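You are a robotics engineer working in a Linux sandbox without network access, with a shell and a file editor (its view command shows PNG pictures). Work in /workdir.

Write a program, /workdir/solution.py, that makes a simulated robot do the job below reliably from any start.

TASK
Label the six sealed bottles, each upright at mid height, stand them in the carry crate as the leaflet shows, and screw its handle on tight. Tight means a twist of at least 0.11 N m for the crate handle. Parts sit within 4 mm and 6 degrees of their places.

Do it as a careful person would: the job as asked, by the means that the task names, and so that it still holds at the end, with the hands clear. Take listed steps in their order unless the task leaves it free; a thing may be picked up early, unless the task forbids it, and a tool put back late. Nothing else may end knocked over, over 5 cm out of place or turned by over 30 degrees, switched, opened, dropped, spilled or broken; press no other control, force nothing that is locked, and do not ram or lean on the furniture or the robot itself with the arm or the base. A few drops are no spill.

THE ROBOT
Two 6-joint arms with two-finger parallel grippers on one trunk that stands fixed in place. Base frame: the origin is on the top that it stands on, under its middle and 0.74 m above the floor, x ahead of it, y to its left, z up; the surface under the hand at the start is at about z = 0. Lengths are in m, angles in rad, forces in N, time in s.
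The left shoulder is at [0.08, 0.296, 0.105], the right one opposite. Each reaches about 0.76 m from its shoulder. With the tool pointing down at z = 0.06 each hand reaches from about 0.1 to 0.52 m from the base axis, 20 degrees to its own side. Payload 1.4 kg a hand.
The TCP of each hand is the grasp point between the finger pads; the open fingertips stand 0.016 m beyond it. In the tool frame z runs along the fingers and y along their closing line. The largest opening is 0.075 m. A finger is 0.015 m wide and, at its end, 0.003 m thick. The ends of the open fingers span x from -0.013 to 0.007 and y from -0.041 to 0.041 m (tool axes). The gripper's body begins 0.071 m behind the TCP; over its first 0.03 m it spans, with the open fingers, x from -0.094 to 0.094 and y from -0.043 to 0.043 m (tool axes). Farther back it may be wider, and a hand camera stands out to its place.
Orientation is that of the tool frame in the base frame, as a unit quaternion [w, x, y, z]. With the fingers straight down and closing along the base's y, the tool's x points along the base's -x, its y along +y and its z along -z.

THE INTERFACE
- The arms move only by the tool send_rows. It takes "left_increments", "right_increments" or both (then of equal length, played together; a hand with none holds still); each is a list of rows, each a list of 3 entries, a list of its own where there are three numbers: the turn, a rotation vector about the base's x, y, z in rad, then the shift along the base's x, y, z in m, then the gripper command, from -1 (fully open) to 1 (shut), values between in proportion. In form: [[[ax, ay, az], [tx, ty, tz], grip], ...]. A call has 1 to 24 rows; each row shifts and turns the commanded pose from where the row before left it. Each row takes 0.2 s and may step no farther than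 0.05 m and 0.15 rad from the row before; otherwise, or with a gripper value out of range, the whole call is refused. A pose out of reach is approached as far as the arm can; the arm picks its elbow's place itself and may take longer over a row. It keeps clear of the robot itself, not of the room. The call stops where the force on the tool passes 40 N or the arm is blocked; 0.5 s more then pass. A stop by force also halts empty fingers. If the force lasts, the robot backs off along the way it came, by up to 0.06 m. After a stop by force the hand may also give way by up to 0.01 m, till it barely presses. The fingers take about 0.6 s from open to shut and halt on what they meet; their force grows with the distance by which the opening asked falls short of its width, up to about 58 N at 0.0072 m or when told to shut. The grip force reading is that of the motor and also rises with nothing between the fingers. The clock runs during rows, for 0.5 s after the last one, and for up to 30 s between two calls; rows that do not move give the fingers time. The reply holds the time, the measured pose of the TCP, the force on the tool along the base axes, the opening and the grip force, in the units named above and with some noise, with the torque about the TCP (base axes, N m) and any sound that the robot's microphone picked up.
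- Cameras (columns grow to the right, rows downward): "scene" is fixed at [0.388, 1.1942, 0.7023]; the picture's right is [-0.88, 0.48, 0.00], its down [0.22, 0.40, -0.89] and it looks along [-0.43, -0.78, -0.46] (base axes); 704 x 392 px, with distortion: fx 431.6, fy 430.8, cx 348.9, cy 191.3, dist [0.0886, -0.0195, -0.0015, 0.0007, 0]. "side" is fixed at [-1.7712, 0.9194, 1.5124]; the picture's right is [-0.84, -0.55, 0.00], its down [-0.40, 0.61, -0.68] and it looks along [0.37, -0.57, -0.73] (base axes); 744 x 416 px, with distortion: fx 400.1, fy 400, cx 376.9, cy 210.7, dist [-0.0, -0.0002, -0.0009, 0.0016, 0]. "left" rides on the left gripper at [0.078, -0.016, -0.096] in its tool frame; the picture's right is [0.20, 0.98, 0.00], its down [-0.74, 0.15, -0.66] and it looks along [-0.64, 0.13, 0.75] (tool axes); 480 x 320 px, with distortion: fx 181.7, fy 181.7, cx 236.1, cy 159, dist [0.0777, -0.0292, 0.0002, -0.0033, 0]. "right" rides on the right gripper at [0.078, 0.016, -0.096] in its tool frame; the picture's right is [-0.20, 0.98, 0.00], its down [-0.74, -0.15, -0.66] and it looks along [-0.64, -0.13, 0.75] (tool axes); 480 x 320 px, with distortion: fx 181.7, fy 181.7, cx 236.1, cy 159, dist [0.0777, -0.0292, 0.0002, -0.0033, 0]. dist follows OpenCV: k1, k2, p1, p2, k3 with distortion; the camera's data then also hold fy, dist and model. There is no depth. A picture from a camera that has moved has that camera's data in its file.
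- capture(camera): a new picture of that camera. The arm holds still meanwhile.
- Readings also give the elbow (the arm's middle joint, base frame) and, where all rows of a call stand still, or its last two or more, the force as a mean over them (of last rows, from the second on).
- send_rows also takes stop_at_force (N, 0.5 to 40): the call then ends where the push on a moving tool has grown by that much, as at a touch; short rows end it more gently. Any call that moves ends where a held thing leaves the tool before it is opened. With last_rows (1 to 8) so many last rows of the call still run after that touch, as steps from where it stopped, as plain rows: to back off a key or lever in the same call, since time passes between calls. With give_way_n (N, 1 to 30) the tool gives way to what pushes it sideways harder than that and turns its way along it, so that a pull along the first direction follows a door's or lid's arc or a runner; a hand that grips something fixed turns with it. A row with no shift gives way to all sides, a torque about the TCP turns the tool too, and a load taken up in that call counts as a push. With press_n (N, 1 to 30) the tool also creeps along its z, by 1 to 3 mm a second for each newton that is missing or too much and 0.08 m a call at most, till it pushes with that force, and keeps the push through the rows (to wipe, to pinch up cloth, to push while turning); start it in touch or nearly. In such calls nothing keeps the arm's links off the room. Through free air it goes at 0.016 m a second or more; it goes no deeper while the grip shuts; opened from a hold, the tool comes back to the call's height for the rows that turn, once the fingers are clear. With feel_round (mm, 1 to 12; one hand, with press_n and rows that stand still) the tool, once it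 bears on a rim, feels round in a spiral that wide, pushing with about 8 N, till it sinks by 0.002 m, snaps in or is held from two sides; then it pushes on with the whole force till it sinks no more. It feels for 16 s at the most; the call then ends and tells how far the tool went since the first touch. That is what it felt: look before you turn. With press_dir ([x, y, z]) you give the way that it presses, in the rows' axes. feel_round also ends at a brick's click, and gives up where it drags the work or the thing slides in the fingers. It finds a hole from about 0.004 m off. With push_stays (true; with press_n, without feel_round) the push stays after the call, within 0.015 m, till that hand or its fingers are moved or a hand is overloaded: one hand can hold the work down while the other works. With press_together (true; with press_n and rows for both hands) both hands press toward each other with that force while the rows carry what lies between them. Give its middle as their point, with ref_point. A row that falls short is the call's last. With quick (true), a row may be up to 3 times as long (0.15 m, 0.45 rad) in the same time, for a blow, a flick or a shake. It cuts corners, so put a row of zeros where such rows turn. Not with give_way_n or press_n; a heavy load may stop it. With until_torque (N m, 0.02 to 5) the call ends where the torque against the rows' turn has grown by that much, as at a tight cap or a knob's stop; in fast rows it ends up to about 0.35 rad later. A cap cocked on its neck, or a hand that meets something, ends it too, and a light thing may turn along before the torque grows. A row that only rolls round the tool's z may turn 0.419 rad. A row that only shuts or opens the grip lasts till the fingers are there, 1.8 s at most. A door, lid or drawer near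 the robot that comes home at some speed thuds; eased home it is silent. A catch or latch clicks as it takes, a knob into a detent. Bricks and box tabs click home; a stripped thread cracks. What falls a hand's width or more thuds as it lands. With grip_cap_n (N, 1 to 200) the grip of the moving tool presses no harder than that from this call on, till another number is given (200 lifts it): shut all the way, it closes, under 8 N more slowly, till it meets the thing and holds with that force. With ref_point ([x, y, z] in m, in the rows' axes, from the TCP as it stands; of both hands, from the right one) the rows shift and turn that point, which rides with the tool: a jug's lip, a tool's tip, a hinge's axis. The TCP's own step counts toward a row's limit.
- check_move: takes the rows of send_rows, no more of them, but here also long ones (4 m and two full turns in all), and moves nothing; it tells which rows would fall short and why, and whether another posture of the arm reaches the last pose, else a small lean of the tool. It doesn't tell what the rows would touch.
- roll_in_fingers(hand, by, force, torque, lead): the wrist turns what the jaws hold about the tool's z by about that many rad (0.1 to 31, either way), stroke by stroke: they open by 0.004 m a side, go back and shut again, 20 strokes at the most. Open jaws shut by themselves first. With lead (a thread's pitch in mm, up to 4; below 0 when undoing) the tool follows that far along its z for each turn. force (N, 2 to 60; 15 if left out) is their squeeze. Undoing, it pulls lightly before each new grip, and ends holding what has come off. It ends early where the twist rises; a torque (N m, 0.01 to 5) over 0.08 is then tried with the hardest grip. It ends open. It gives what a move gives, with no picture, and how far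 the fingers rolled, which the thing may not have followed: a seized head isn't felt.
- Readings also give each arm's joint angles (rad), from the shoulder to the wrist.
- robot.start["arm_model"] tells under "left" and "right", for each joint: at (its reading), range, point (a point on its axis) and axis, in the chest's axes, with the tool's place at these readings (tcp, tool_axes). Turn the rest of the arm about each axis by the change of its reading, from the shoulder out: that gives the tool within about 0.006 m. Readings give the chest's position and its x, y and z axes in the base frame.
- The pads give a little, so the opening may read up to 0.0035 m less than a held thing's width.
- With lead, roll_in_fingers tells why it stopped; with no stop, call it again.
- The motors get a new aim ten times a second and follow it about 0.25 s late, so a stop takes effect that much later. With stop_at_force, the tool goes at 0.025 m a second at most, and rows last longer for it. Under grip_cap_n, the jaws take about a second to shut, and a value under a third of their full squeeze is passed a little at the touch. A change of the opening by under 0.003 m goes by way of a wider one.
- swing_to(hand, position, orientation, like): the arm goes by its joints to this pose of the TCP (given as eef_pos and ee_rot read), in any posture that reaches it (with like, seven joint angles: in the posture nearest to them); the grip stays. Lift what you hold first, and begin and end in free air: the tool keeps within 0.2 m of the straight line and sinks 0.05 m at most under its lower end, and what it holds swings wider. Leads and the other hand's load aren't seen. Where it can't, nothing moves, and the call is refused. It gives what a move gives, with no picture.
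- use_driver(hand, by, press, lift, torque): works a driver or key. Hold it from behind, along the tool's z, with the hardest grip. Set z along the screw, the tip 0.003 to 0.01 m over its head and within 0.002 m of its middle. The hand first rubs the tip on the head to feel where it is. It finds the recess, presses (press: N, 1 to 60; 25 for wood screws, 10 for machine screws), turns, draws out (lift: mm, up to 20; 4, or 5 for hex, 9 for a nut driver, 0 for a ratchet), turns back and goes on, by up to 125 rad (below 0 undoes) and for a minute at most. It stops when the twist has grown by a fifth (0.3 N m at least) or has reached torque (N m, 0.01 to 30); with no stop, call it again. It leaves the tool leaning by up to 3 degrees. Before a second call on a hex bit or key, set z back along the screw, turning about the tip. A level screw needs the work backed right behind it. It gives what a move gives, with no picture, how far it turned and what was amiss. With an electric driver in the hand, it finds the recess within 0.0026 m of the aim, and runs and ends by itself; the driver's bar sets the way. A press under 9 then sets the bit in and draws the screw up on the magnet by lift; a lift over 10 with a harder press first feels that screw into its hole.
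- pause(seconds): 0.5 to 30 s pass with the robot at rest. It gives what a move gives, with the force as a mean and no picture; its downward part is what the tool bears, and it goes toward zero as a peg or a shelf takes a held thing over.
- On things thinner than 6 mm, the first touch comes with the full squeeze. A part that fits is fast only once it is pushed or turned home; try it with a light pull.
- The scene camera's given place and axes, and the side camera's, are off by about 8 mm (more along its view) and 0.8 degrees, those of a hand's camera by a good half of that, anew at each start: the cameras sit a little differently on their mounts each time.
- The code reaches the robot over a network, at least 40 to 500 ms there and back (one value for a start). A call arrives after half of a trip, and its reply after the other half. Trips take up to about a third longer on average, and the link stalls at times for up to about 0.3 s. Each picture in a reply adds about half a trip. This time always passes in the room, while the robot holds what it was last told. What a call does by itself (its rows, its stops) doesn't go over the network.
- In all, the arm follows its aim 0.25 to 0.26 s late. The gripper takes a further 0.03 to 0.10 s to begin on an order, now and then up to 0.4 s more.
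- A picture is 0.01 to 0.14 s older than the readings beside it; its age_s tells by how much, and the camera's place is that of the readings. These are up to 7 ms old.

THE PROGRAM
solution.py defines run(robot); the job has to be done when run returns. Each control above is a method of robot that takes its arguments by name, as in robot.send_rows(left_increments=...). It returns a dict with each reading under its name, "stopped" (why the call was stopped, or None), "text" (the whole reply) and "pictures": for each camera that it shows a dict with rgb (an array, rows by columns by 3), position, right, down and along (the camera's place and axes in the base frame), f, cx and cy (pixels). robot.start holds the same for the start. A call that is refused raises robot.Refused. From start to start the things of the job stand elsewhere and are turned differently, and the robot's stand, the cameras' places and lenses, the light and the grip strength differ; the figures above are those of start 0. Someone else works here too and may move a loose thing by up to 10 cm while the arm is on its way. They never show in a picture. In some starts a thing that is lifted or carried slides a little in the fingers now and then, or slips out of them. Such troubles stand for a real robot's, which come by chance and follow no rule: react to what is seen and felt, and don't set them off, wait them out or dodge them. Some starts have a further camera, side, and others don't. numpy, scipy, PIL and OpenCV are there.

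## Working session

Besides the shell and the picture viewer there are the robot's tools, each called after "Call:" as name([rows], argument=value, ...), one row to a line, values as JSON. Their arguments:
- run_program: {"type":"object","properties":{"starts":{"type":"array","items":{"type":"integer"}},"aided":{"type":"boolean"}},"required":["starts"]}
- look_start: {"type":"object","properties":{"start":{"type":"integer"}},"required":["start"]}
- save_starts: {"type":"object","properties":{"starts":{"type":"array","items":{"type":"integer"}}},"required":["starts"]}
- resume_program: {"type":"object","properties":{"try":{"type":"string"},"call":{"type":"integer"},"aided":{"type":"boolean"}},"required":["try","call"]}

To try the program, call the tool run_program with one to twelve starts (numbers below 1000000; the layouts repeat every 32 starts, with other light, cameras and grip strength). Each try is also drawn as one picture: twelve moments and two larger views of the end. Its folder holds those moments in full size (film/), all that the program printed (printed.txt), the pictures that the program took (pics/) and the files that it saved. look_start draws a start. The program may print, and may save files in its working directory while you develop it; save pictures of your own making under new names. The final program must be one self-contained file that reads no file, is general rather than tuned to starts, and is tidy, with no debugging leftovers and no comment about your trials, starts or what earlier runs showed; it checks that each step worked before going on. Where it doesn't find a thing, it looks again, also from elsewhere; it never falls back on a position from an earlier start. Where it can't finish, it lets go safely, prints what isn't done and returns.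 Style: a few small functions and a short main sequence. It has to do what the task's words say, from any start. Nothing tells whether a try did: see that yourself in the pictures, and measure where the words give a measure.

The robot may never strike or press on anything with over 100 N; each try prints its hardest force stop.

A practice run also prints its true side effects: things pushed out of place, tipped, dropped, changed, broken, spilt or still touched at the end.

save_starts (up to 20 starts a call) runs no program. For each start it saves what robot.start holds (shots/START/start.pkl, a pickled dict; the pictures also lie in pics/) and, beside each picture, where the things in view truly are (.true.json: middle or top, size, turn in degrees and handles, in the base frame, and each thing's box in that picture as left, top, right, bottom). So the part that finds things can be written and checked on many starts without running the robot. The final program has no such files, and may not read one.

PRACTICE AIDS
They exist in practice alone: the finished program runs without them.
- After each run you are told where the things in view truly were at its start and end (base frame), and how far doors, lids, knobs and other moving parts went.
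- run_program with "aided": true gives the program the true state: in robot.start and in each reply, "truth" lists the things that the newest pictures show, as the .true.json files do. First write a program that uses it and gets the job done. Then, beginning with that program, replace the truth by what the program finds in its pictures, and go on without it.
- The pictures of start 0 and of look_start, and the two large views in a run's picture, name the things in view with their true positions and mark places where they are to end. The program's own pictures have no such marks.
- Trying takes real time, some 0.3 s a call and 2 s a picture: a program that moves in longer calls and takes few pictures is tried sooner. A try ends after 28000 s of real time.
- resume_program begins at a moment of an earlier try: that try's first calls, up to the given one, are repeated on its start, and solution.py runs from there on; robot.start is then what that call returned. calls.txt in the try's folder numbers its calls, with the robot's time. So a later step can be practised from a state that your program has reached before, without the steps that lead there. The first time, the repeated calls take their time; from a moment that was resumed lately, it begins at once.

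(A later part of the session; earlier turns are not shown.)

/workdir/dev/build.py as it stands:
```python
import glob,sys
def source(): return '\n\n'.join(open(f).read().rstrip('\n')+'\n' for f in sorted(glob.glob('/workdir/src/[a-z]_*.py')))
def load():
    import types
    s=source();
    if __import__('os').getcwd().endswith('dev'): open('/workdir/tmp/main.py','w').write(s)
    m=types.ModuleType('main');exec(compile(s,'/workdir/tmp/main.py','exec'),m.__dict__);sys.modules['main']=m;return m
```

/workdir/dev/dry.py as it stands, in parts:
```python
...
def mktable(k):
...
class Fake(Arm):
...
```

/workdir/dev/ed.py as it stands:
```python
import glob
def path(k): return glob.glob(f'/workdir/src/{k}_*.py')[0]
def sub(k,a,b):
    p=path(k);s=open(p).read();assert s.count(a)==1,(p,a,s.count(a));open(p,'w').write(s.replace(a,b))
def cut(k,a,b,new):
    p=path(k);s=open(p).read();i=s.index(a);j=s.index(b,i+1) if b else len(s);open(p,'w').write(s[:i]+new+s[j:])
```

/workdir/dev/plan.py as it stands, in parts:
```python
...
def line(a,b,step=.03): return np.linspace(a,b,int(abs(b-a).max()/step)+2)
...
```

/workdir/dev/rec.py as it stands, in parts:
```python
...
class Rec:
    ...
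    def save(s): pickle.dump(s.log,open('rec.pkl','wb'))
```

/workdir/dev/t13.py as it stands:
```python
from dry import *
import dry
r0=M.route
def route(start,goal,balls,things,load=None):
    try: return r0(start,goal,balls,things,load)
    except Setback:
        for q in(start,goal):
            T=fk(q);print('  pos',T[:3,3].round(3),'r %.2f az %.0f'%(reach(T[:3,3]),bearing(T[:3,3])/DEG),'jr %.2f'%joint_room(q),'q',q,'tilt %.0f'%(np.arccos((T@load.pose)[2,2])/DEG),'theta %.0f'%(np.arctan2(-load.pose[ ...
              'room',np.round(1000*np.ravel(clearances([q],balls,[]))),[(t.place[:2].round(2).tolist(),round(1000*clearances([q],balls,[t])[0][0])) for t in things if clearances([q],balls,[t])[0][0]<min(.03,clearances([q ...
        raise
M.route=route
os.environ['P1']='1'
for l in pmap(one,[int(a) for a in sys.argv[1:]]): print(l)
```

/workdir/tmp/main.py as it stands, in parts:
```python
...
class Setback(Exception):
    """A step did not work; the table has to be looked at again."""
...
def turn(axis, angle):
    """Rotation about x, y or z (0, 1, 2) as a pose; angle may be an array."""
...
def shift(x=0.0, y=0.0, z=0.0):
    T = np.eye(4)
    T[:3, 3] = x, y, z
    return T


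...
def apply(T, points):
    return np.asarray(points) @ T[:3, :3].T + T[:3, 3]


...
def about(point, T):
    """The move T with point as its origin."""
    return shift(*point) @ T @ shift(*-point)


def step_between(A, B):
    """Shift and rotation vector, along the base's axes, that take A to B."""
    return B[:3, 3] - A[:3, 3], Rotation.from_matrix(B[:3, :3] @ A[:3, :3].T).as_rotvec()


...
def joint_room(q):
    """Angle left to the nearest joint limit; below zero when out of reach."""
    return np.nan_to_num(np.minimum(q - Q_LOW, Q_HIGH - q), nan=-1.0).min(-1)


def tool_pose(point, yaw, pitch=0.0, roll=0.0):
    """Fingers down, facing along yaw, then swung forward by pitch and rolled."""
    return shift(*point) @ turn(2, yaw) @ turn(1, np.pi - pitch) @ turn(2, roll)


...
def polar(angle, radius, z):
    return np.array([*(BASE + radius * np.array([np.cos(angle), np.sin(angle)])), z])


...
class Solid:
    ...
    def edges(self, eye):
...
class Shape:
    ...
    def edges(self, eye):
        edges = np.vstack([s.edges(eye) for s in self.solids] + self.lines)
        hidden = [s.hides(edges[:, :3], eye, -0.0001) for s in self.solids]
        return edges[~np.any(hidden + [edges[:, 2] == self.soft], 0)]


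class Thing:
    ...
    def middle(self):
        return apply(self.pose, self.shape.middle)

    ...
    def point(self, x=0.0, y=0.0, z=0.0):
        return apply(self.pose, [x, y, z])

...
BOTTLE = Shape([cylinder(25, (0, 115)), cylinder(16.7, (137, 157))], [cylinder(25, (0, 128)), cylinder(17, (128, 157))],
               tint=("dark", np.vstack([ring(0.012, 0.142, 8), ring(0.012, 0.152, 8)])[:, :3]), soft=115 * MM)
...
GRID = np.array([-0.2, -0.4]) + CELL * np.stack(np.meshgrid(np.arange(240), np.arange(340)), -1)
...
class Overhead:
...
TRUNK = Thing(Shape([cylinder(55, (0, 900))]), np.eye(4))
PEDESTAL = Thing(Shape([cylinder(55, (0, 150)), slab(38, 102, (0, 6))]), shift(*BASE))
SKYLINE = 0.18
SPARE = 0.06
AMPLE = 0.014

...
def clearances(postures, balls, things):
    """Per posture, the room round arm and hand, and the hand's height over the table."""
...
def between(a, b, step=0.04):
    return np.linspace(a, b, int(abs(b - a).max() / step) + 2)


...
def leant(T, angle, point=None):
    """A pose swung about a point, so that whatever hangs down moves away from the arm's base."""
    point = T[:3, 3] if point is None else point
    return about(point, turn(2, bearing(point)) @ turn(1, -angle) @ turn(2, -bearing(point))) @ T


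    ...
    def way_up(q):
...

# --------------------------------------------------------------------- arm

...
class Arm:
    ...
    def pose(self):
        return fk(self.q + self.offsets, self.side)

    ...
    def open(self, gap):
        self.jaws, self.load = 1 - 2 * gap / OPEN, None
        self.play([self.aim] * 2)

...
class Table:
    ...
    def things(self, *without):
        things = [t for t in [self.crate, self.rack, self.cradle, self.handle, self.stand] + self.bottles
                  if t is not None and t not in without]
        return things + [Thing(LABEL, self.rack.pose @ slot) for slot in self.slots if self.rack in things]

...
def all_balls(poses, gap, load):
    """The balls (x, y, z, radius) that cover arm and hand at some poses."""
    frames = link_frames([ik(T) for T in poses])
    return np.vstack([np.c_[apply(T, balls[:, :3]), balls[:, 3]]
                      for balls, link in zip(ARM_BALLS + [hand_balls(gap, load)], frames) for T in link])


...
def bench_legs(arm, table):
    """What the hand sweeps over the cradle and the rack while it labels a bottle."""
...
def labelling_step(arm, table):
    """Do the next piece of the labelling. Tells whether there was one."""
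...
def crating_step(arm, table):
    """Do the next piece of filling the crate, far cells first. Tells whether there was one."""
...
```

```bash
cd /workdir; cat src/c_vision.py src/d_search.py
```

```text
# ------------------------------------------------------------------ camera

def camera_pose(right, down, along, position):
    U, _, V = np.linalg.svd(np.array([right, down, along], float).T)
    T = shift(*position)
    T[:3, :3] = U @ V
    return T


MOUNT = camera_pose([0.2025, 0.9793, 0], [-0.7385, 0.1527, -0.6567], [-0.6431, 0.1331, 0.7542],
                    [0.078, -0.0162, -0.0966])
FINGER = np.array([[7.5, 22.3, -50], [7.1, 6.6, -11], [6.9, 2.2, 15],
                   [-6.8, 0, 15.8], [-19.6, 0, 0], [-45.1, 0, -37]]) * MM


def gripper_outline(gap):
    """Edges of the gripper against the background, in tool axes."""
    def part(a, b):
        return stroke(0.9 * a + 0.1 * b, 0.9 * b + 0.1 * a, 0.0025)
    near, far = (FINGER + [0, gap / 2, 0]) * [1, -1, 1], FINGER + [0, gap / 2, 0]
    edges = [part(np.array([0.6, -4, -68.8]) * MM, np.array([0.6, -26, -68.8]) * MM),
             part(far[0] + [-0.0006, 0, -0.018], far[0] + [-0.0006, 0, -0.005])]
    for a in (0, 1, 3, 4):
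        edges += [part(far[a], far[a + 1]), part(near[a + 1], near[a])]
    return np.vstack(edges)


def gripper_parts(gap):
    """Corner points of convex pieces that together cover the gripper."""
    levels = [(-7, 7.5, 2.5, 16), (-28, 7.5, 7, -11), (-55, 8, 23, -50), (-85, 16, 25, -58), (-85, 16, 25, -90)]
    cuts = [np.array([[x, y + gap / 2 / MM, z] for x in (back, front) for y in (0, width)]) * MM
            for back, front, width, z in levels]
    parts = [np.vstack(pair) * [1, s, 1] for pair in zip(cuts, cuts[1:]) for s in SIGNS]
    return parts + [np.array([[x, y, z] for x in (-40, 16) for y in (-45, 45) for z in (-60, -105)]) * MM]


def sample(image, pixels):
    """Image values at an array of pixel positions."""
    flat = pixels.reshape(-1, 2).astype(np.float32)
    padded = np.vstack([flat, np.zeros((-len(flat) % 256 + 256, 2), np.float32)]).reshape(-1, 256, 2)
    values = cv2.remap(image, padded, None, cv2.INTER_LINEAR, borderMode=cv2.BORDER_REPLICATE)
    return values.reshape(-1, *image.shape[2:])[:len(flat)].reshape(pixels.shape[:-1] + image.shape[2:])


class View:
    """A picture of the hand camera and where it was taken from."""

    def __init__(self, picture, gap):
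        self.rgb, self.gap = np.asarray(picture["rgb"]), gap
        self.smooth = cv2.GaussianBlur(self.rgb.astype(np.float32), (0, 0), 0.6)
        self.hues = hue_maps(self.smooth)
        self.focal = np.array([picture["f"], picture.get("fy", picture["f"])])
        self.centre = np.array([picture["cx"], picture["cy"]])
        self.dist = np.array(picture.get("dist", np.zeros(5)), float)
        self.q = ik(camera_pose(*(picture[k] for k in ("right", "down", "along", "position"))) @ inv(MOUNT))
        self.place(np.zeros(6), MOUNT)

    def place(self, offsets, mount):
        """Put the camera where the calibration says and mask out the gripper."""
        self.tool = fk(self.q + offsets)
        self.pose = self.tool @ mount
        self.eye, self.back = self.pose[:3, 3], inv(self.pose)
        mask = np.zeros(self.rgb.shape[:2], np.uint8)
        for part in gripper_parts(self.gap):
            cv2.fillConvexPoly(mask, cv2.convexHull(self.pixels(apply(inv(mount), part)).round().astype(np.int32)), 1)
        mask[[0, -1]] = mask[:, [0, -1]] = 1
        self.clear = 1 - cv2.dilate(mask, np.ones((5, 5))).astype(np.float32)

    def pixels(self, points):
        """Pixels of points given in the camera's axes."""
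        xy = points[..., :2] / np.maximum(points[..., 2:], 1e-4)
        xy = xy / np.maximum(1, np.linalg.norm(xy, axis=-1, keepdims=True) / 1.8)
        k1, k2, p1, p2, k3 = self.dist
        r2 = (xy ** 2).sum(-1, keepdims=True)
        skew = 2 * xy.prod(-1, keepdims=True) * [p1, p2] + (r2 + 2 * xy ** 2) * [p2, p1]
        return (xy * (1 + r2 * (k1 + r2 * (k2 + r2 * k3))) + skew) * self.focal + self.centre

    def project(self, points):
        return self.pixels(apply(self.back, points))

    def rays(self, pixels):
        """Directions of pixels in the camera's axes."""
        K = np.vstack([np.c_[np.diag(self.focal), self.centre], [0, 0, 1]])
        xy = cv2.undistortPoints(np.array(pixels, float).reshape(-1, 1, 2), K, self.dist)[:, 0]
        return unit(np.c_[xy, np.ones(len(xy))])

    def shows(self, points, others=()):
        seen = sample(self.clear, self.project(points)) > 0.9
        for other in others:
            seen &= ~other.hides(points, self.eye)
        return seen

    def normals(self, edges):
        at = self.project(edges[:, :3])
        along = unit(self.project(edges[:, :3] + 1e-4 * edges[:, 3:]) - at)
        return at, along[:, ::-1] * [-1, 1]

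    def match(self, edges, span, image=None, least=6.0):
        """The strongest picture edge within span pixels of each model point: place, normal, found."""
        at, normal = self.normals(edges)
        s = np.arange(-span - 1, span + 1.01, 0.5)
        across = at[:, None] + s[:, None] * normal[:, None]
        along = (normal[:, ::-1] * [1, -1])[:, None]
        values = sum(sample(self.smooth if image is None else image, across + k * along) for k in (-1, 0, 1)) / 3
        rise, s = values[:, 2:] - values[:, :-2], s[1:-1]
        strength = np.linalg.norm(rise, axis=2) if rise.ndim == 3 else rise
        k = np.clip(np.argmax(strength * (1 - 0.5 * (s / span) ** 2), 1), 1, len(s) - 2)
        a, b, c = (strength[np.arange(len(k)), k + j] for j in (-1, 0, 1))
        offset = s[k] + 0.5 * np.clip((a - c) / (2 * (a - 2 * b + c) - 1e-9), -1, 1)
        return at + offset[:, None] * normal, normal, (b > least) & (b >= a) & (b >= c)


# ------------------------------------------------------------- calibration

def find_mount(views):
    """Where the camera really sits, from the gripper's outline in the median picture."""
    view = views[0]
    median = np.median([v.smooth.mean(2) for v in views], 0).astype(np.float32)
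    outline = gripper_outline(view.gap)
    world = carried(view.pose @ inv(MOUNT), outline)
    normal = view.normals(world)[1]
    moves = (np.array(list(np.ndindex(21, 21, 21))) - 10) * 0.0016
    at = view.pixels(apply(inv(MOUNT), outline[:, :3] - moves[:, None]))
    contrast = np.log((sample(median, at + 2 * normal) + 10) / (sample(median, at - 2 * normal) + 10))
    x = np.r_[moves[np.clip(contrast, -0.5, 0.5).mean(1).argmax()], 0, 0, 0]

    def mount(x):
        return shift(*(MOUNT[:3, 3] + x[:3])) @ twist(np.r_[0, 0, 0, x[3:]]) @ shift(*-MOUNT[:3, 3]) @ MOUNT

    for span in (5, 3, 2, 2):
        at, normal, ok = view.match(carried(view.pose @ inv(mount(x)), outline), span, median, 3)
        x, _ = least_squares(lambda x: ((view.pixels(apply(inv(mount(x)), outline[:, :3])) - at) * normal).sum(1)[ok],
                             x, 0 * x, [0.008] * 3 + [0.01] * 3, span * 0.3)
    return mount(x)


def features(view):
    """Rays, descriptors and blueness of a view's features, with extra ones on the faint table top."""
    mask = cv2.erode(view.clear.astype(np.uint8), np.ones((9, 9)))
    colour = cv2.GaussianBlur(view.smooth, (0, 0), 1.5)
    blue = (colour[..., 2] > 1.12 * colour[..., 0]) & (colour[..., 2] > 60) & (colour[..., 2] < 235)
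    blue = cv2.erode(blue.astype(np.uint8), np.ones((7, 7))) & mask
    grey = cv2.cvtColor(view.rgb, cv2.COLOR_RGB2GRAY)
    points = cv2.SIFT_create(contrastThreshold=0.02).detect(grey, mask - blue)
    points += cv2.SIFT_create(contrastThreshold=0.003).detect(grey, blue)
    points, codes = cv2.SIFT_create().compute(grey, points)
    if len(points) < 3:
        return None
    at = np.array([p.pt for p in points])
    return view.rays(at), codes, sample(blue, at)


def feature_matches(views):
    """Rows of (view, other view, ray, other ray, on the table) for features that two views share."""
    found, rows = [features(view) for view in views], []
    for i, j in combinations(range(len(views)), 2):
        if found[i] and found[j] and views[i].pose[:3, 2] @ views[j].pose[:3, 2] > 0:
            (rays, codes, blue), (rays2, codes2, blue2) = found[i], found[j]
            rows += [[i, j, *rays[a.queryIdx], *rays2[a.trainIdx], blue[a.queryIdx] & blue2[a.trainIdx]]
                     for a, b in cv2.BFMatcher().knnMatch(codes, codes2, k=2) if a.distance < 0.75 * b.distance]
    return np.array(rows)


def calibrate(views):
    """Find the camera's mount and the errors of the joint readings; place the views."""
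    mount = find_mount(views)
    for view in views:
        view.place(np.zeros(6), mount)
    rows, q = feature_matches(views), np.array([v.q for v in views])
    first, second = rows[:, :2].T.astype(int)
    table = rows[:, 8] > 0
    usual = tool_pose([0.35, 0.25, 0.12], 0)

    def offsets(x):
        return ik(usual @ twist(x[:6])) - ik(usual)

    def misses(x):
        T = fk(q + offsets(x) + x[6:].reshape(-1, 6)) @ mount
        a = np.einsum("nij,nj->ni", T[first, :3, :3], rows[:, 2:5])
        b = np.einsum("nij,nj->ni", T[second, :3, :3], rows[:, 5:8])
        base = T[second, :3, 3] - T[first, :3, 3]
        ta, tb = np.cross(base, a), np.cross(base, b)
        skew = (a * tb).sum(1) / np.sqrt((ta ** 2 + tb ** 2).sum(1) + 1e-12)
        landed = unit(a * (T[first, 2, 3] / np.maximum(-a[:, 2], 0.05))[:, None] - base)
        slide = ((landed - b) * unit(np.cross(tb, b))).sum(1)
        return views[0].focal[0] * np.r_[skew, slide[table]]

    x = np.zeros(6 + q.size)
    for scale in (6, 4, 2.5, 1.5, 0.8, 0.5):
        sigma = np.r_[[0.002] * 3, [0.06] * 3, np.full(q.size, 0.002 if scale > 2 else 0.008)]
        x, _ = least_squares(misses, x, 0 * x, sigma, scale)
    for view, own in zip(views, x[6:].reshape(-1, 6)):
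        view.place(offsets(x) + own, mount)
    return offsets(x), mount


# ---------------------------------------------------------------- edge fit

def model_edges(view, parts, pose, others):
    """The edges of parts, given as (shape, place in the model), that a view shows; in the model's axes."""
    edges = np.vstack([carried(T, shape.edges(apply(inv(pose @ T), view.eye))) for shape, T in parts])
    return edges[view.shows(apply(pose, edges[:, :3]), others)]


def fit_edges(views, parts, pose_of, sigma, spans, others=()):
    """Move a model onto the pictures' edges; pose_of turns the unknowns into its pose.

    Gives that pose and the share of the edges in view that are there.
    """
    x, hits = np.zeros(len(sigma)), 0.0
    for span in spans:
        pose = pose_of(x)
        shown = [(view, model_edges(view, parts, pose, others)) for view in views]
        found = [(view, edges[:, :3], *view.match(carried(pose, edges), span)) for view, edges in shown if len(edges)]
        if not found:
            break
        ok = np.concatenate([f[-1] for f in found])

        def misses(x):
            T = pose_of(x)
            return np.concatenate([((v.project(apply(T, p)) - at) * n).sum(1) for v, p, at, n, _ in found])[ok]

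        x, r = least_squares(misses, x, 0 * x, sigma, max(0.4, span * 0.2))
        hits = (abs(r) < 0.8).sum() / (len(ok) + 10)
    return pose_of(x), hits


def best_shift(view, parts, pose, others, width):
    """The shift along the table, within width, that lays a model's edges best on those of a picture."""
    edges = carried(pose, model_edges(view, parts, pose, others))
    if not len(edges):
        return np.zeros(3)
    moves = np.c_[(np.array(list(np.ndindex(21, 21))) - 10) * width / 10, np.zeros(441)]
    at, normal = view.project(edges[:, :3] + moves[:, None]), view.normals(edges)[1]
    rise = np.linalg.norm(sample(view.smooth, at + 1.5 * normal) - sample(view.smooth, at - 1.5 * normal), axis=2)
    support = (sample(view.clear, at) * rise / (rise + 30)).mean(1)
    return moves[np.argmax(support * (1 - 0.1 * (moves ** 2).sum(1) / width ** 2))]


def fit_thing(views, thing, others, parts=None, width=0.02):
    """The small move that brings a thing onto its image, and the share of its edges that are there."""
    parts = parts or [(thing.shape, np.eye(4))]
    start = best_shift(views[0], parts, thing.pose, others, width) if len(views) == 1 else np.zeros(3)
    spin = 1e-5 if thing.shape is BOTTLE and thing.upright else 0.08
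    pose, hits = fit_edges(views, parts, lambda x: shift(*start) @ about(thing.middle, twist(x)) @ thing.pose,
                           [0.01, 0.01, 0.0015, 0.005, 0.005, spin], (4, 3, 2, 2, 1.5, 1.5), others)
    return pose @ inv(thing.pose), hits
# ------------------------------------------------------------------ search

HUES = ("white", "dark", "wood", "red", "amber", "green", "table")
CELL = 0.004
GRID = np.array([-0.2, -0.4]) + CELL * np.stack(np.meshgrid(np.arange(240), np.arange(340)), -1)
ABOVE = np.array([0, 1e-6, 5.0])
HALF_TURN, FULL_TURN = np.arange(0, 180, 5) * DEG, np.arange(0, 360, 6) * DEG


def hue_maps(image):
    """Per pixel, how much it has of each of the HUES."""
    h, s, v = np.moveaxis(cv2.cvtColor(image, cv2.COLOR_RGB2HSV), -1, 0)
    table = (abs(h - 208) < 20) & (s > 0.14) & (v > 75)
    maps = [(s < 0.13) & (v > 115),
            np.clip((150 - v) / 85, 0, 1) * (s < 0.35) * ~table,
            (abs(h - 29) < 11) & (abs(s - 0.4) < 0.2) & (v > 70),
            (abs(h - 184) > 166) & (s > 0.42) & (v > 70),
            (0.6 * (abs(h - 46) < 22) * np.clip((s - 0.1) / 0.15, 0, 1) + 0.4 * (abs(h - 48) < 15) * (s > 0.42)) * (v > 55),
            (abs(h - 120) < 35) * np.clip((s - 0.12) / 0.16, 0, 1) * (v > 35),
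            table]
    return {name: m.astype(np.float32) for name, m in zip(HUES, maps)}


def share(views, hue, points, others=()):
    """How much of what the views show of some points has a hue."""
    seen = np.concatenate([sample(v.hues[hue], v.project(points))[v.shows(points, others)] for v in views])
    return seen.sum() / (len(seen) + 0.3 * len(points))


class Overhead:
    """What the views agree on in level planes, as maps seen from above."""

    def __init__(self, views):
        self.views, self.levels = views, {}

    def level(self, z):
        """Mean over the views of each hue, and of the edges as doubled angles."""
        if z not in self.levels:
            total, count = 0, 0.7
            points = np.dstack([GRID + CELL / 2, np.full(GRID.shape[:2], z)])[::2, ::2]
            for view in self.views:
                at = cv2.resize(view.project(points).astype(np.float32), None, fx=2, fy=2)
                flat, clear, *colours = (cv2.remap(image, at, None, cv2.INTER_LINEAR)
                                         for image in (view.smooth, view.clear, *view.hues.values()))
                edge = ((cv2.Sobel(flat, -1, 1, 0) + 1j * cv2.Sobel(flat, -1, 0, 1)) ** 2).mean(2)
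                edge /= abs(edge) + 4000
                total, count = total + (clear > 0.9) * np.array(colours + [edge.real, edge.imag]), count + (clear > 0.9)
            self.levels[z] = dict(zip(HUES + ("cos", "sin"), (total / count).astype(np.float32)))
        return self.levels[z]

    def spread(self, layer, z, points, weights=1.0):
        """Map of the weighted mean of a layer over points that are placed at each cell."""
        cells = (points[:, :2] / CELL).round().astype(int)
        half = abs(cells).max() + 1
        kernel = np.zeros((2 * half + 1,) * 2, np.float32)
        np.add.at(kernel, (cells[:, 1] + half, cells[:, 0] + half), weights / len(points))
        return cv2.filter2D(self.level(z)[layer], -1, kernel, borderType=cv2.BORDER_CONSTANT)

    def hue(self, name, z, x=(0, 0), y=(0, 0), yaw=0.0):
        """Map of how much of a rectangle has a hue."""
        return np.clip(self.spread(name, z, apply(turn(2, yaw), patch(x, y))), 0, 1)

    def filled(self, name, z, *rectangle):
        """The same, but the bare table showing there counts heavily against it."""
        return self.hue(name, z, *rectangle) * (1 - self.hue("table", z, *rectangle)) ** 3

    def outline(self, edges, z, yaw):
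        """Map of how well a model's level edges near the height z fit."""
        edges = carried(turn(2, yaw), edges[(abs(edges[:, 2] - z) < 0.0075) & (abs(edges[:, 5]) < 0.7)])
        doubled = -unit(edges[:, 3:5]).dot([1, 1j]) ** 2
        return np.maximum(self.spread("cos", z, edges, doubled.real) + self.spread("sin", z, edges, doubled.imag), 0)


def peaks(top, score_at, yaws, count, near=None):
    """The best poses of a score map over all yaws: on the table, and no two close together."""
    maps = np.array([score_at(yaw) for yaw in yaws])
    best, found = maps.max(0) * np.minimum(top.hue("table", 0.006, (-100, 100), (-100, 100)), 0.15), []
    best *= np.linalg.norm(GRID - BASE, axis=2) < 0.67
    if near is not None:
        best *= np.linalg.norm(GRID - near[:2], axis=2) < 0.16
    for _ in range(count):
        i, j = np.unravel_index(best.argmax(), best.shape)
        found.append(on_table(*GRID[i, j], yaws[maps[:, i, j].argmax()]))
        best[np.linalg.norm(GRID - GRID[i, j], axis=2) < 0.035] = -1
    return found


def crate_guesses(top, near=None):
    edges = CRATE.edges(ABOVE)
    return peaks(top, lambda yaw: top.outline(edges, 0.045, yaw) * (0.2 + top.hue("white", 0.03, (-80, 80), (-60, 60), yaw)),
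                 HALF_TURN, 2, near)


def rack_guesses(top, near=None):
    edges = RACK.edges(ABOVE)
    edges = edges[(abs(edges[:, 0]) > 0.055) | (abs(edges[:, 1]) > 0.085)]
    return peaks(top, lambda yaw: top.outline(edges, 0.006, yaw)
                 * (0.05 + top.hue("dark", 0.006, (-56, 56), (-84, 84), yaw))
                 * (1 - top.hue("table", 0.006, (-56, 56), (-84, 84), yaw))
                 * np.prod([0.1 + top.hue("white", 0.045, x, (-72, 72), yaw) for x in ((-45, -21), (21, 45))], 0),
                 HALF_TURN, 3, near)


def cradle_guesses(top, near=None):
    edges = CRADLE.edges(ABOVE)
    return peaks(top, lambda yaw: (top.outline(edges, 0.006, yaw) + top.outline(edges, 0.03, yaw))
                 * top.hue("wood", 0.006, (-70, 70), (-32, 32), yaw), FULL_TURN, 2, near)


def handle_guesses(top, near=None):
    shaft = top.hue("red", 0.06) * top.hue("red", 0.09) * (0.2 + top.hue("wood", 0.03, (-8, 8), (-8, 8)))
    return peaks(top, lambda yaw: shaft * top.hue("red", 0.152, (-26, 26), (-4, 4), yaw), HALF_TURN, 2, near)


def standing_guesses(top, colour):
    body = sum(top.filled(colour, z, (-8, 8), (-8, 8)) for z in (0.03, 0.06, 0.09)) / 3
    return peaks(top, lambda _: body * top.filled("dark", 0.152, (-8, 8), (-8, 8)), [0.0], 6)


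def lying_guesses(top, colour):
    found = peaks(top, lambda yaw: top.filled(colour, 0.03, (-68, 28), (-16, 16), yaw)
                  * top.filled("dark", 0.03, (60, 76), (-8, 8), yaw), FULL_TURN[::2], 4)
    return [pose @ shift(-0.0785, 0, 0.028) @ turn(1, np.pi / 2) for pose in found]


def unhidden(view, things):
    """Mask of the pixels that show neither the gripper nor one of the bottles."""
    mask = view.clear.copy()
    for bottle in things:
        for rings in ([ring(0.026, 0), ring(0.026, 0.12), ring(0.016, 0.135)], [ring(0.018, 0.135), ring(0.018, 0.158)]):
            points = apply(view.back @ bottle.pose, np.vstack(rings)[:, :3])
            if points[:, 2].min() > 0.01:
                cv2.fillConvexPoly(mask, cv2.convexHull(view.pixels(points).round().astype(np.int32)), 0)
    return mask


def bottle_evidence(views, masks, colour, poses):
    """For each pose, how well a bottle there accounts for the colours in the masks, from -1 to 1."""
    heights = np.r_[0.015:0.106:0.015, 0.143, 0.152]
    is_cap = np.repeat(heights > 0.13, 3)
    axis = poses[:, None, :3, 3] + heights[:, None] * poses[:, None, :3, 2]
    total, count = 0.0, 0.7
    for view, mask in zip(views, masks):
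        aside = np.cross(poses[:, None, :3, 2], unit(axis - view.eye))
        side_on = np.where(is_cap, 1, (aside ** 2).sum(2).repeat(3, 1))
        aside = unit(aside) * np.where(heights > 0.13, 0.011, 0.017)[:, None]
        at = view.project(np.stack([axis - aside, axis, axis + aside], 2).reshape(len(poses), -1, 3))
        free, table = sample(mask, at) * side_on, sample(view.hues["table"], at)
        has = np.where(is_cap, sample(view.hues["dark"], at), sample(view.hues[colour], at))
        parts = np.c_[~is_cap / (~is_cap).sum(), is_cap / is_cap.sum()]
        total, count = total + (free * (1.5 * has - 0.5 - 1.5 * table)) @ parts, count + free @ parts
    return (total / count).min(1) * 0.3 + (total / count) @ [0.4, 0.3]


def best_nearby(views, masks, bottle):
    """The bottle moved to where the colours speak for it most, and how much they do."""
    lying = not bottle.upright
    moves = (np.array(list(np.ndindex(5, 5, 3 if lying else 1))) - [2, 2, lying]) * [0.004, 0.004, 0.08]
    poses = np.array([about(bottle.middle, on_table(*m)) @ bottle.pose for m in moves])
    scores = bottle_evidence(views, masks, bottle.colour, poses) - 0.1 * lying
    return scores.max(), Thing(BOTTLE, poses[scores.argmax()], bottle.colour)


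def find_bottles(top):
    """Up to three bottles of each colour, standing or lying; each explains its pixels away."""
    found, masks = [], [view.clear for view in top.views]
    options = [Thing(BOTTLE, pose, colour) for colour in ("amber", "green")
               for pose in standing_guesses(top, colour) + lying_guesses(top, colour)]
    while options:
        rated = sorted((best_nearby(top.views, masks, b) for b in options), key=lambda pair: -pair[0])
        score, best = rated[0]
        if score < 0.15:
            break
        found.append(best)
        masks = [unhidden(view, found) for view in top.views]
        full = sum(b.colour == best.colour for b in found) == 3
        options = [b for score, b in rated if score > -0.4 and not (full and b.colour == best.colour)
                   and best.distance(np.array([b.point(z=z) for z in np.arange(0.02, 0.15, 0.01)])).min() > 0.01]
    return found
```

```bash
cd /workdir/dev; cat par.py common.py | head -50; time python t13.py 0 13 23 31
```

```text
import os
os.environ['OMP_NUM_THREADS']=os.environ['OPENBLAS_NUM_THREADS']='1'
from multiprocessing import Pool
def pmap(f,xs):
    import cv2;cv2.setNumThreads(1)
    with Pool(2) as p:
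        for r in p.imap(f,xs): yield r
import pickle, json, glob, os, numpy as np, cv2
from PIL import Image
def load(s):
    return pickle.load(open(f'/workdir/shots/{s}/start.pkl','rb'))
def truth(s):
    out={}
    th=[]
    for f in glob.glob(f'/workdir/shots/{s}/pics/*.true.json'):
        for t in json.load(open(f))['things']:
            k=(t['name'],tuple(t['centre']))
            if k not in out: out[k]=t
    return list(out.values())
def starts():
    return sorted(int(x) for x in os.listdir('/workdir/shots'))
def sheet(ims,cols,path):
    h=max(i.shape[0] for i in ims); w=max(i.shape[1] for i in ims)
    rows=(len(ims)+cols-1)//cols
    S=np.zeros((rows*h,cols*w,3),np.uint8)
    for k,i in enumerate(ims):
        S[k//cols*h:k//cols*h+i.shape[0],k%cols*w:k%cols*w+i.shape[1]]=i
    Image.fromarray(S).save(path)
def txt(im,s,p=(4,16),c=(255,255,0)):
    im=np.ascontiguousarray(im)
    cv2.putText(im,str(s),p,0,0.5,(0,0,0),3);cv2.putText(im,str(s),p,0,0.5,c,1)
    return im
  pos [0.2  0.01 0.2 ] r 0.32 az -64 jr 0.31 q [ 1.06  0.01  1.52  1.22  1.36 -0.47] tilt 11 theta 36 room [99. 49.] [([0.2, 0.04], 20)]
  pos [0.26 0.3  0.17] r 0.20 az 0 jr 0.15 q [-0.31 -0.39  1.99  1.39  0.96 -1.31] tilt nan theta 36 room [99. 19.] [([0.27, 0.37], 20)]
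  pos [0.16 0.34 0.17] r 0.11 az 20 jr 0.11 q [-0.35 -0.8   2.12  1.42  1.57 -0.  ] tilt 0 theta 23 room [16. 19.] []
  pos [0.2  0.16 0.2 ] r 0.19 az -45 jr 0.09 q [ 0.94 -0.32  1.81  1.45  1.58 -0.64] tilt 15 theta 23 room [87. 45.] [([0.2, 0.14], 11)]
  pos [0.2  0.01 0.2 ] r 0.32 az -64 jr 0.10 q [ 1.15  0.19  1.3   1.43  1.54 -0.42] tilt 5 theta 16 room [89. 49.] [([0.34, -0.02], 25), ([0.2, 0.04], 19)]
  pos [0.24 0.31 0.17] r 0.18 az 3 jr 0.20 q [-0.06 -0.41  1.96  1.33  1.47 -0.34] tilt 0 theta 16 room [51. 19.] []
  pos [0.11 0.41 0.17] r 0.13 az 66 jr 0.15 q [-1.15 -0.68  2.09  1.39  1.57  0.  ] tilt 0 theta 20 room [13. 19.] []
  pos [0.24 0.42 0.17] r 0.22 az 35 jr 0.33 q [-0.6  -0.34  1.92  1.2   1.57  0.  ] tilt 0 theta 20 room [72. 19.] []
 0 ***** Setback('no free way') @labelling_step>stand_down>travel>route>route>way_up 24s
13 pL Setback('no free way') @labelling_step>cradle_next>lay_in_cradle>go_to>travel>route>route>way_up 3s
23 ***** Setback('no free way') @labelling_step>stand_down>travel>route>route>way_up 19s
31 KSrdrdpd Setback('no free way') @labelling_step>cradle_next>move_bottle>stand_down>travel>route>route>way_up 7s/workdir/dev/t13.py:8: RuntimeWarning: invalid value encountered in arccos
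  T=fk(q);print('  pos',T[:3,3].round(3),'r %.2f az %.0f'%(reach(T[:3,3]),bearing(T[:3,3])/DEG),'jr %.2f'%joint_room(q),'q',q,'tilt %.0f'%(np.arccos((T@load.pose)[2,2])/DEG),'theta %.0f'%(np.arctan2(-load.pose[0,2],-load.pose[2,2])/DEG),

real	0m29.512s
user	0m52.396s
sys	0m0.152s
```

```bash
cd /workdir/dev; cat > /tmp/e1.py <<'EOF'
from ed import *
cut('e','def route(','# --------------------------------------------------------------------- arm','''def way_up(start, is_free):
    """Postures from start to the height at which the arm can swing round; a random tree finds the gaps."""
    rng, paths = np.random.default_rng(0), [[start]]
    for attempt in range(500):
        path = paths[-1]
        top = HIGHWAY + [min(path[-1][0], 70 * DEG), 0, 0, 0, 0, 0]
        if is_free(path[-1], top):
            return path + [top]
        paths.sort(key=lambda path: fk(path[-1])[2, 3])
        for _ in range(4):
            path = paths[int(len(paths) * rng.random() ** 0.5)] if attempt > 20 else [start]
            T = shift(*rng.normal(0, 0.025, 2), rng.uniform(0, 0.05)) @ fk(path[-1])
            T = about(T[:3, 3], turn(2, rng.normal(0, 0.15))) @ T
            vias = (ik(leant(T, angle)) for angle in np.arange(rng.uniform(-0.1, 0.15), 0.4, 0.04))
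            via = next((q for q in vias if joint_room(q) > 1.5 * SPARE), None)
            if via is not None and is_free(path[-1], via):
                paths.append(path + [via])
                break
    return None


def route(start, goal, balls, things, load=None):
    """Joint waypoints from start to goal that keep clear, and high over the table where they can."""
    ends = np.array([start, goal])
    hangs = load is not None and load.shape is BOTTLE and load.pose[2, 2] < -0.4
    end_room = np.min(clearances(ends, balls, things), 0)

    def is_free(a, b, floor=0.0):
        postures = between(a, b)
        room, height = clearances(postures, balls, things)
        wanted = np.minimum(margin, (end_room - 0.002 + 0.04 * abs(postures[:, None] - ends).max(2)).min(1))
        upright = not hangs or (fk(postures) @ load.pose)[:, 2, 2].min() > 0.68
        return upright and (np.minimum(room, height) >= wanted).all() and height.min() > floor

    for margin in (0.022, 0.013, 0.006):
        if is_free(start, goal, SKYLINE * (np.linalg.norm(step_between(*fk(ends))[0]) > 0.12)):
            return [goal]
        out, back = way_up(start, is_free), way_up(goal, is_free)
        if out and back:
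            path, short = out + back[::-1], [0]
            while short[-1] < len(path) - 1:
                here = short[-1]
                short.append(next(k for k in range(len(path) - 1, here, -1) if k == here + 1 or is_free(
                    path[here], path[k], SKYLINE * (here < len(out) <= k))))
            return [path[k] for k in short[1:]]
    raise Setback("no free way")


''')
sub('e',"SKYLINE = 0.18\n","SKYLINE = 0.18\nHIGHWAY = ik(tool_pose(polar(0, 0.28, 0.34), 0, 42 * DEG))\n")
EOF
python /tmp/e1.py; sed -i 's/^CAPDIR=.*/CAPDIR={(31,.23):-90,(19,.25):-90}/' dry.py; python - <<'EOF'
import pickle,numpy as np
LAY=pickle.load(open('../tmp/layouts.pkl','rb'))
for k in (8,19,30,31):
    for b in LAY[k][1]:
        if b['name']=='sealed bottle' and b['centre'][2]<.05: print(k,b['centre'],b['yaw'])
EOF
time python t13.py 0 13 23 31
```

```text
8 [0.048, 0.538, 0.025] 1.0
19 [0.254, 0.268, 0.025] 2.0
30 [0.128, 0.531, 0.025] -25.0
31 [0.23, 0.352, 0.025] 2.0
31 [0.336, 0.487, 0.025] -22.0
  pos [0.16 0.34 0.17] r 0.11 az 20 jr 0.11 q [-0.35 -0.8   2.12  1.42  1.57 -0.  ] tilt 0 theta 23 room [16. 19.] []
  pos [0.2  0.16 0.2 ] r 0.19 az -45 jr 0.09 q [ 0.94 -0.32  1.81  1.45  1.58 -0.64] tilt 15 theta 23 room [87. 45.] [([0.2, 0.14], 11)]
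  pos [0.2  0.01 0.2 ] r 0.32 az -64 jr 0.10 q [ 1.15  0.19  1.3   1.43  1.54 -0.42] tilt 5 theta 16 room [89. 49.] [([0.34, -0.02], 25), ([0.2, 0.04], 19)]
  pos [0.24 0.31 0.17] r 0.18 az 3 jr 0.20 q [-0.06 -0.41  1.96  1.33  1.47 -0.34] tilt 0 theta 16 room [51. 19.] []
  pos [0.11 0.41 0.17] r 0.13 az 66 jr 0.15 q [-1.15 -0.68  2.09  1.39  1.57  0.  ] tilt 0 theta 20 room [13. 19.] []
  pos [0.24 0.42 0.17] r 0.22 az 35 jr 0.33 q [-0.6  -0.34  1.92  1.2   1.57  0.  ] tilt 0 theta 20 room [72. 19.] []
  pos [0.2  0.01 0.2 ] r 0.32 az -64 jr 0.31 q [ 1.06  0.01  1.52  1.22  1.36 -0.47] tilt 11 theta 36 room [99. 49.] [([0.2, 0.04], 20)]
  pos [0.26 0.3  0.17] r 0.20 az 0 jr 0.15 q [-0.31 -0.39  1.99  1.39  0.96 -1.31] tilt nan theta 36 room [99. 19.] [([0.27, 0.37], 20)]
 0 ***** Setback('no free way') @labelling_step>stand_down>travel>route>route>way_up 18s
13 pL Setback('no free way') @labelling_step>cradle_next>lay_in_cradle>go_to>travel>route>route>way_up 2s
23 ***** Setback('no free way') @labelling_step>stand_down>travel>route>route>way_up 16s
31 KSrdrdpd Setback('no free way') @labelling_step>cradle_next>move_bottle>stand_down>travel>route>route>way_up 6sTraceback (most recent call last):
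  File "/tmp/e1.py", line 1, in <module>
    from ed import *
ModuleNotFoundError: No module named 'ed'
/workdir/dev/t13.py:8: RuntimeWarning: invalid value encountered in arccos
  T=fk(q);print('  pos',T[:3,3].round(3),'r %.2f az %.0f'%(reach(T[:3,3]),bearing(T[:3,3])/DEG),'jr %.2f'%joint_room(q),'q',q,'tilt %.0f'%(np.arccos((T@load.pose)[2,2])/DEG),'theta %.0f'%(np.arctan2(-load.pose[0,2],-load.pose[2,2])/DEG),

real	0m25.028s
user	0m42.870s
sys	0m0.157s
```

```bash
cd /workdir/dev; PYTHONPATH=. python /tmp/e1.py && time python t13.py 0 13 23 31 15 19
```

```text
 0 ****** ok 28s
13 ****** ok 16s
23 ****** ok 20s
31 KSrdrd#######pdpd Setback('loop') @ 51s
15 *****pL Setback('a place is out of reach') @labelling_step>plan_with_room 16s
19 ***** Setback('a bottle cannot be got at') @labelling_step>cradle_next>clear_round 16s
real	1m19.596s
user	2m26.247s
sys	0m0.112s
```

```bash
cd /workdir/dev; cat > topv.py <<'EOF'
from dv import *
def draw(t,path,legs=(),extra=()):
    S=1000;im=np.full((800,1000,3),255,np.uint8)
    px=lambda p:(int((.75-p[1])*S),int((.68-p[0])*S))
    if t.bare is not None:
        for i,j in zip(*np.nonzero(t.bare[::2,::2]>.04)): cv2.circle(im,px(GRID[2*i,2*j]),1,(200,220,255),-1)
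    for poses,gap,load in legs:
        for b in all_balls(poses,gap,load):
            if b[2]-b[3]<.17: cv2.circle(im,px(b),int(b[3]*S),(255,190,255),1)
    for th in t.things()+[TRUNK,PEDESTAL]+list(extra):
        c={'amber':(230,150,0),'green':(0,160,0)}.get(th.colour,(60,60,60))
        if th.shape is BOTTLE and th.upright: cv2.circle(im,px(th.place),25,c,2)
        else:
            for e in apply(th.pose,th.shape.edges(np.array([0,1e-6,5.]))[:,:3]): cv2.circle(im,px(e),1,c,-1)
        if th.shape is BOTTLE:
            cv2.putText(im,str(t.bottles.index(th))+('L' if th.labelled else '') if th in t.bottles else '?',px(th.middle),0,.5,(0,0,0),1)
            if th.spin_known: cv2.line(im,px(th.point(z=.075)),px(th.point(.03,0,.075)),(255,0,0),2)
    from PIL import Image;Image.fromarray(im).save(path)
EOF
cat > t15.py <<'EOF'
from dry import *
import dry,topv
k=int(sys.argv[1]);t=mktable(k);arm=Fake(t)
sd=M.stand_down
def sd2(arm,table,b,avoid=()):
    p=b.middle[:2].copy();sd(arm,table,b,avoid);print('  stand',table.bottles.index(b),p.round(3),b.middle[:2].round(3),[f.name for f in traceback.extract_stack()[1:-1]])
M.stand_down=sd2
try:
    for n in range(int(sys.argv[2])):
        if not(M.labelling_step(arm,t) or M.crating_step(arm,t)): break
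except Setback as e: print(e)
topv.draw(t,'/workdir/tmp/top%d.png'%k,bench_legs(arm,t))
pickle.dump(([(b.pose,b.labelled) for b in t.bottles]),open('/workdir/tmp/st%d.pkl'%k,'wb'))
EOF
python t15.py 31 10 & python t15.py 19 30 ; python t15.py 15 30; wait; python -c "
from PIL import Image
a=[Image.open(f'/workdir/tmp/top{k}.png').resize((750,600)) for k in (31,19,15)]
S=Image.new('RGB',(1500,1200));[S.paste(i,(750*(k%2),600*(k//2))) for k,i in enumerate(a)];S.save('/workdir/tmp/a.png')"
```

```text
  stand 1 [0.15 0.18] [0.3  0.34] ['labelling_step']
  stand 2 [0.34 0.49] [0.19 0.51] ['labelling_step', 'cradle_next', 'move_bottle']
  stand 0 [0.11 0.41] [0.24 0.42] ['labelling_step', 'cradle_next', 'move_bottle']
  stand 3 [0.07 0.49] [0.01 0.52] ['labelling_step', 'cradle_next', 'move_bottle']
  stand 0 [0.24 0.42] [0.24 0.42] ['labelling_step', 'cradle_next', 'move_bottle']
  stand 0 [0.24 0.42] [0.24 0.42] ['labelling_step', 'cradle_next', 'move_bottle']
  stand 0 [0.24 0.42] [0.24 0.42] ['labelling_step', 'cradle_next', 'move_bottle']
  stand 0 [0.24 0.42] [0.24 0.42] ['labelling_step', 'cradle_next', 'move_bottle']
  stand 3 [0.2  0.13] [0.23 0.44] ['labelling_step']
  stand 4 [0.2  0.13] [0.3 0.4] ['labelling_step']
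  stand 1 [0.2  0.13] [0.34 0.29] ['labelling_step']
  stand 5 [0.2  0.13] [0.4  0.41] ['labelling_step']
  stand 2 [0.2  0.13] [0.42 0.32] ['labelling_step']
a bottle cannot be got at
  stand 0 [0.2  0.23] [0.19 0.51] ['labelling_step']
  stand 1 [0.2  0.23] [0.29 0.36] ['labelling_step']
  stand 4 [0.2  0.23] [0.29 0.46] ['labelling_step']
  stand 3 [0.2  0.23] [0.09 0.52] ['labelling_step']
  stand 2 [0.2  0.23] [0.01 0.58] ['labelling_step']
a place is out of reach
```

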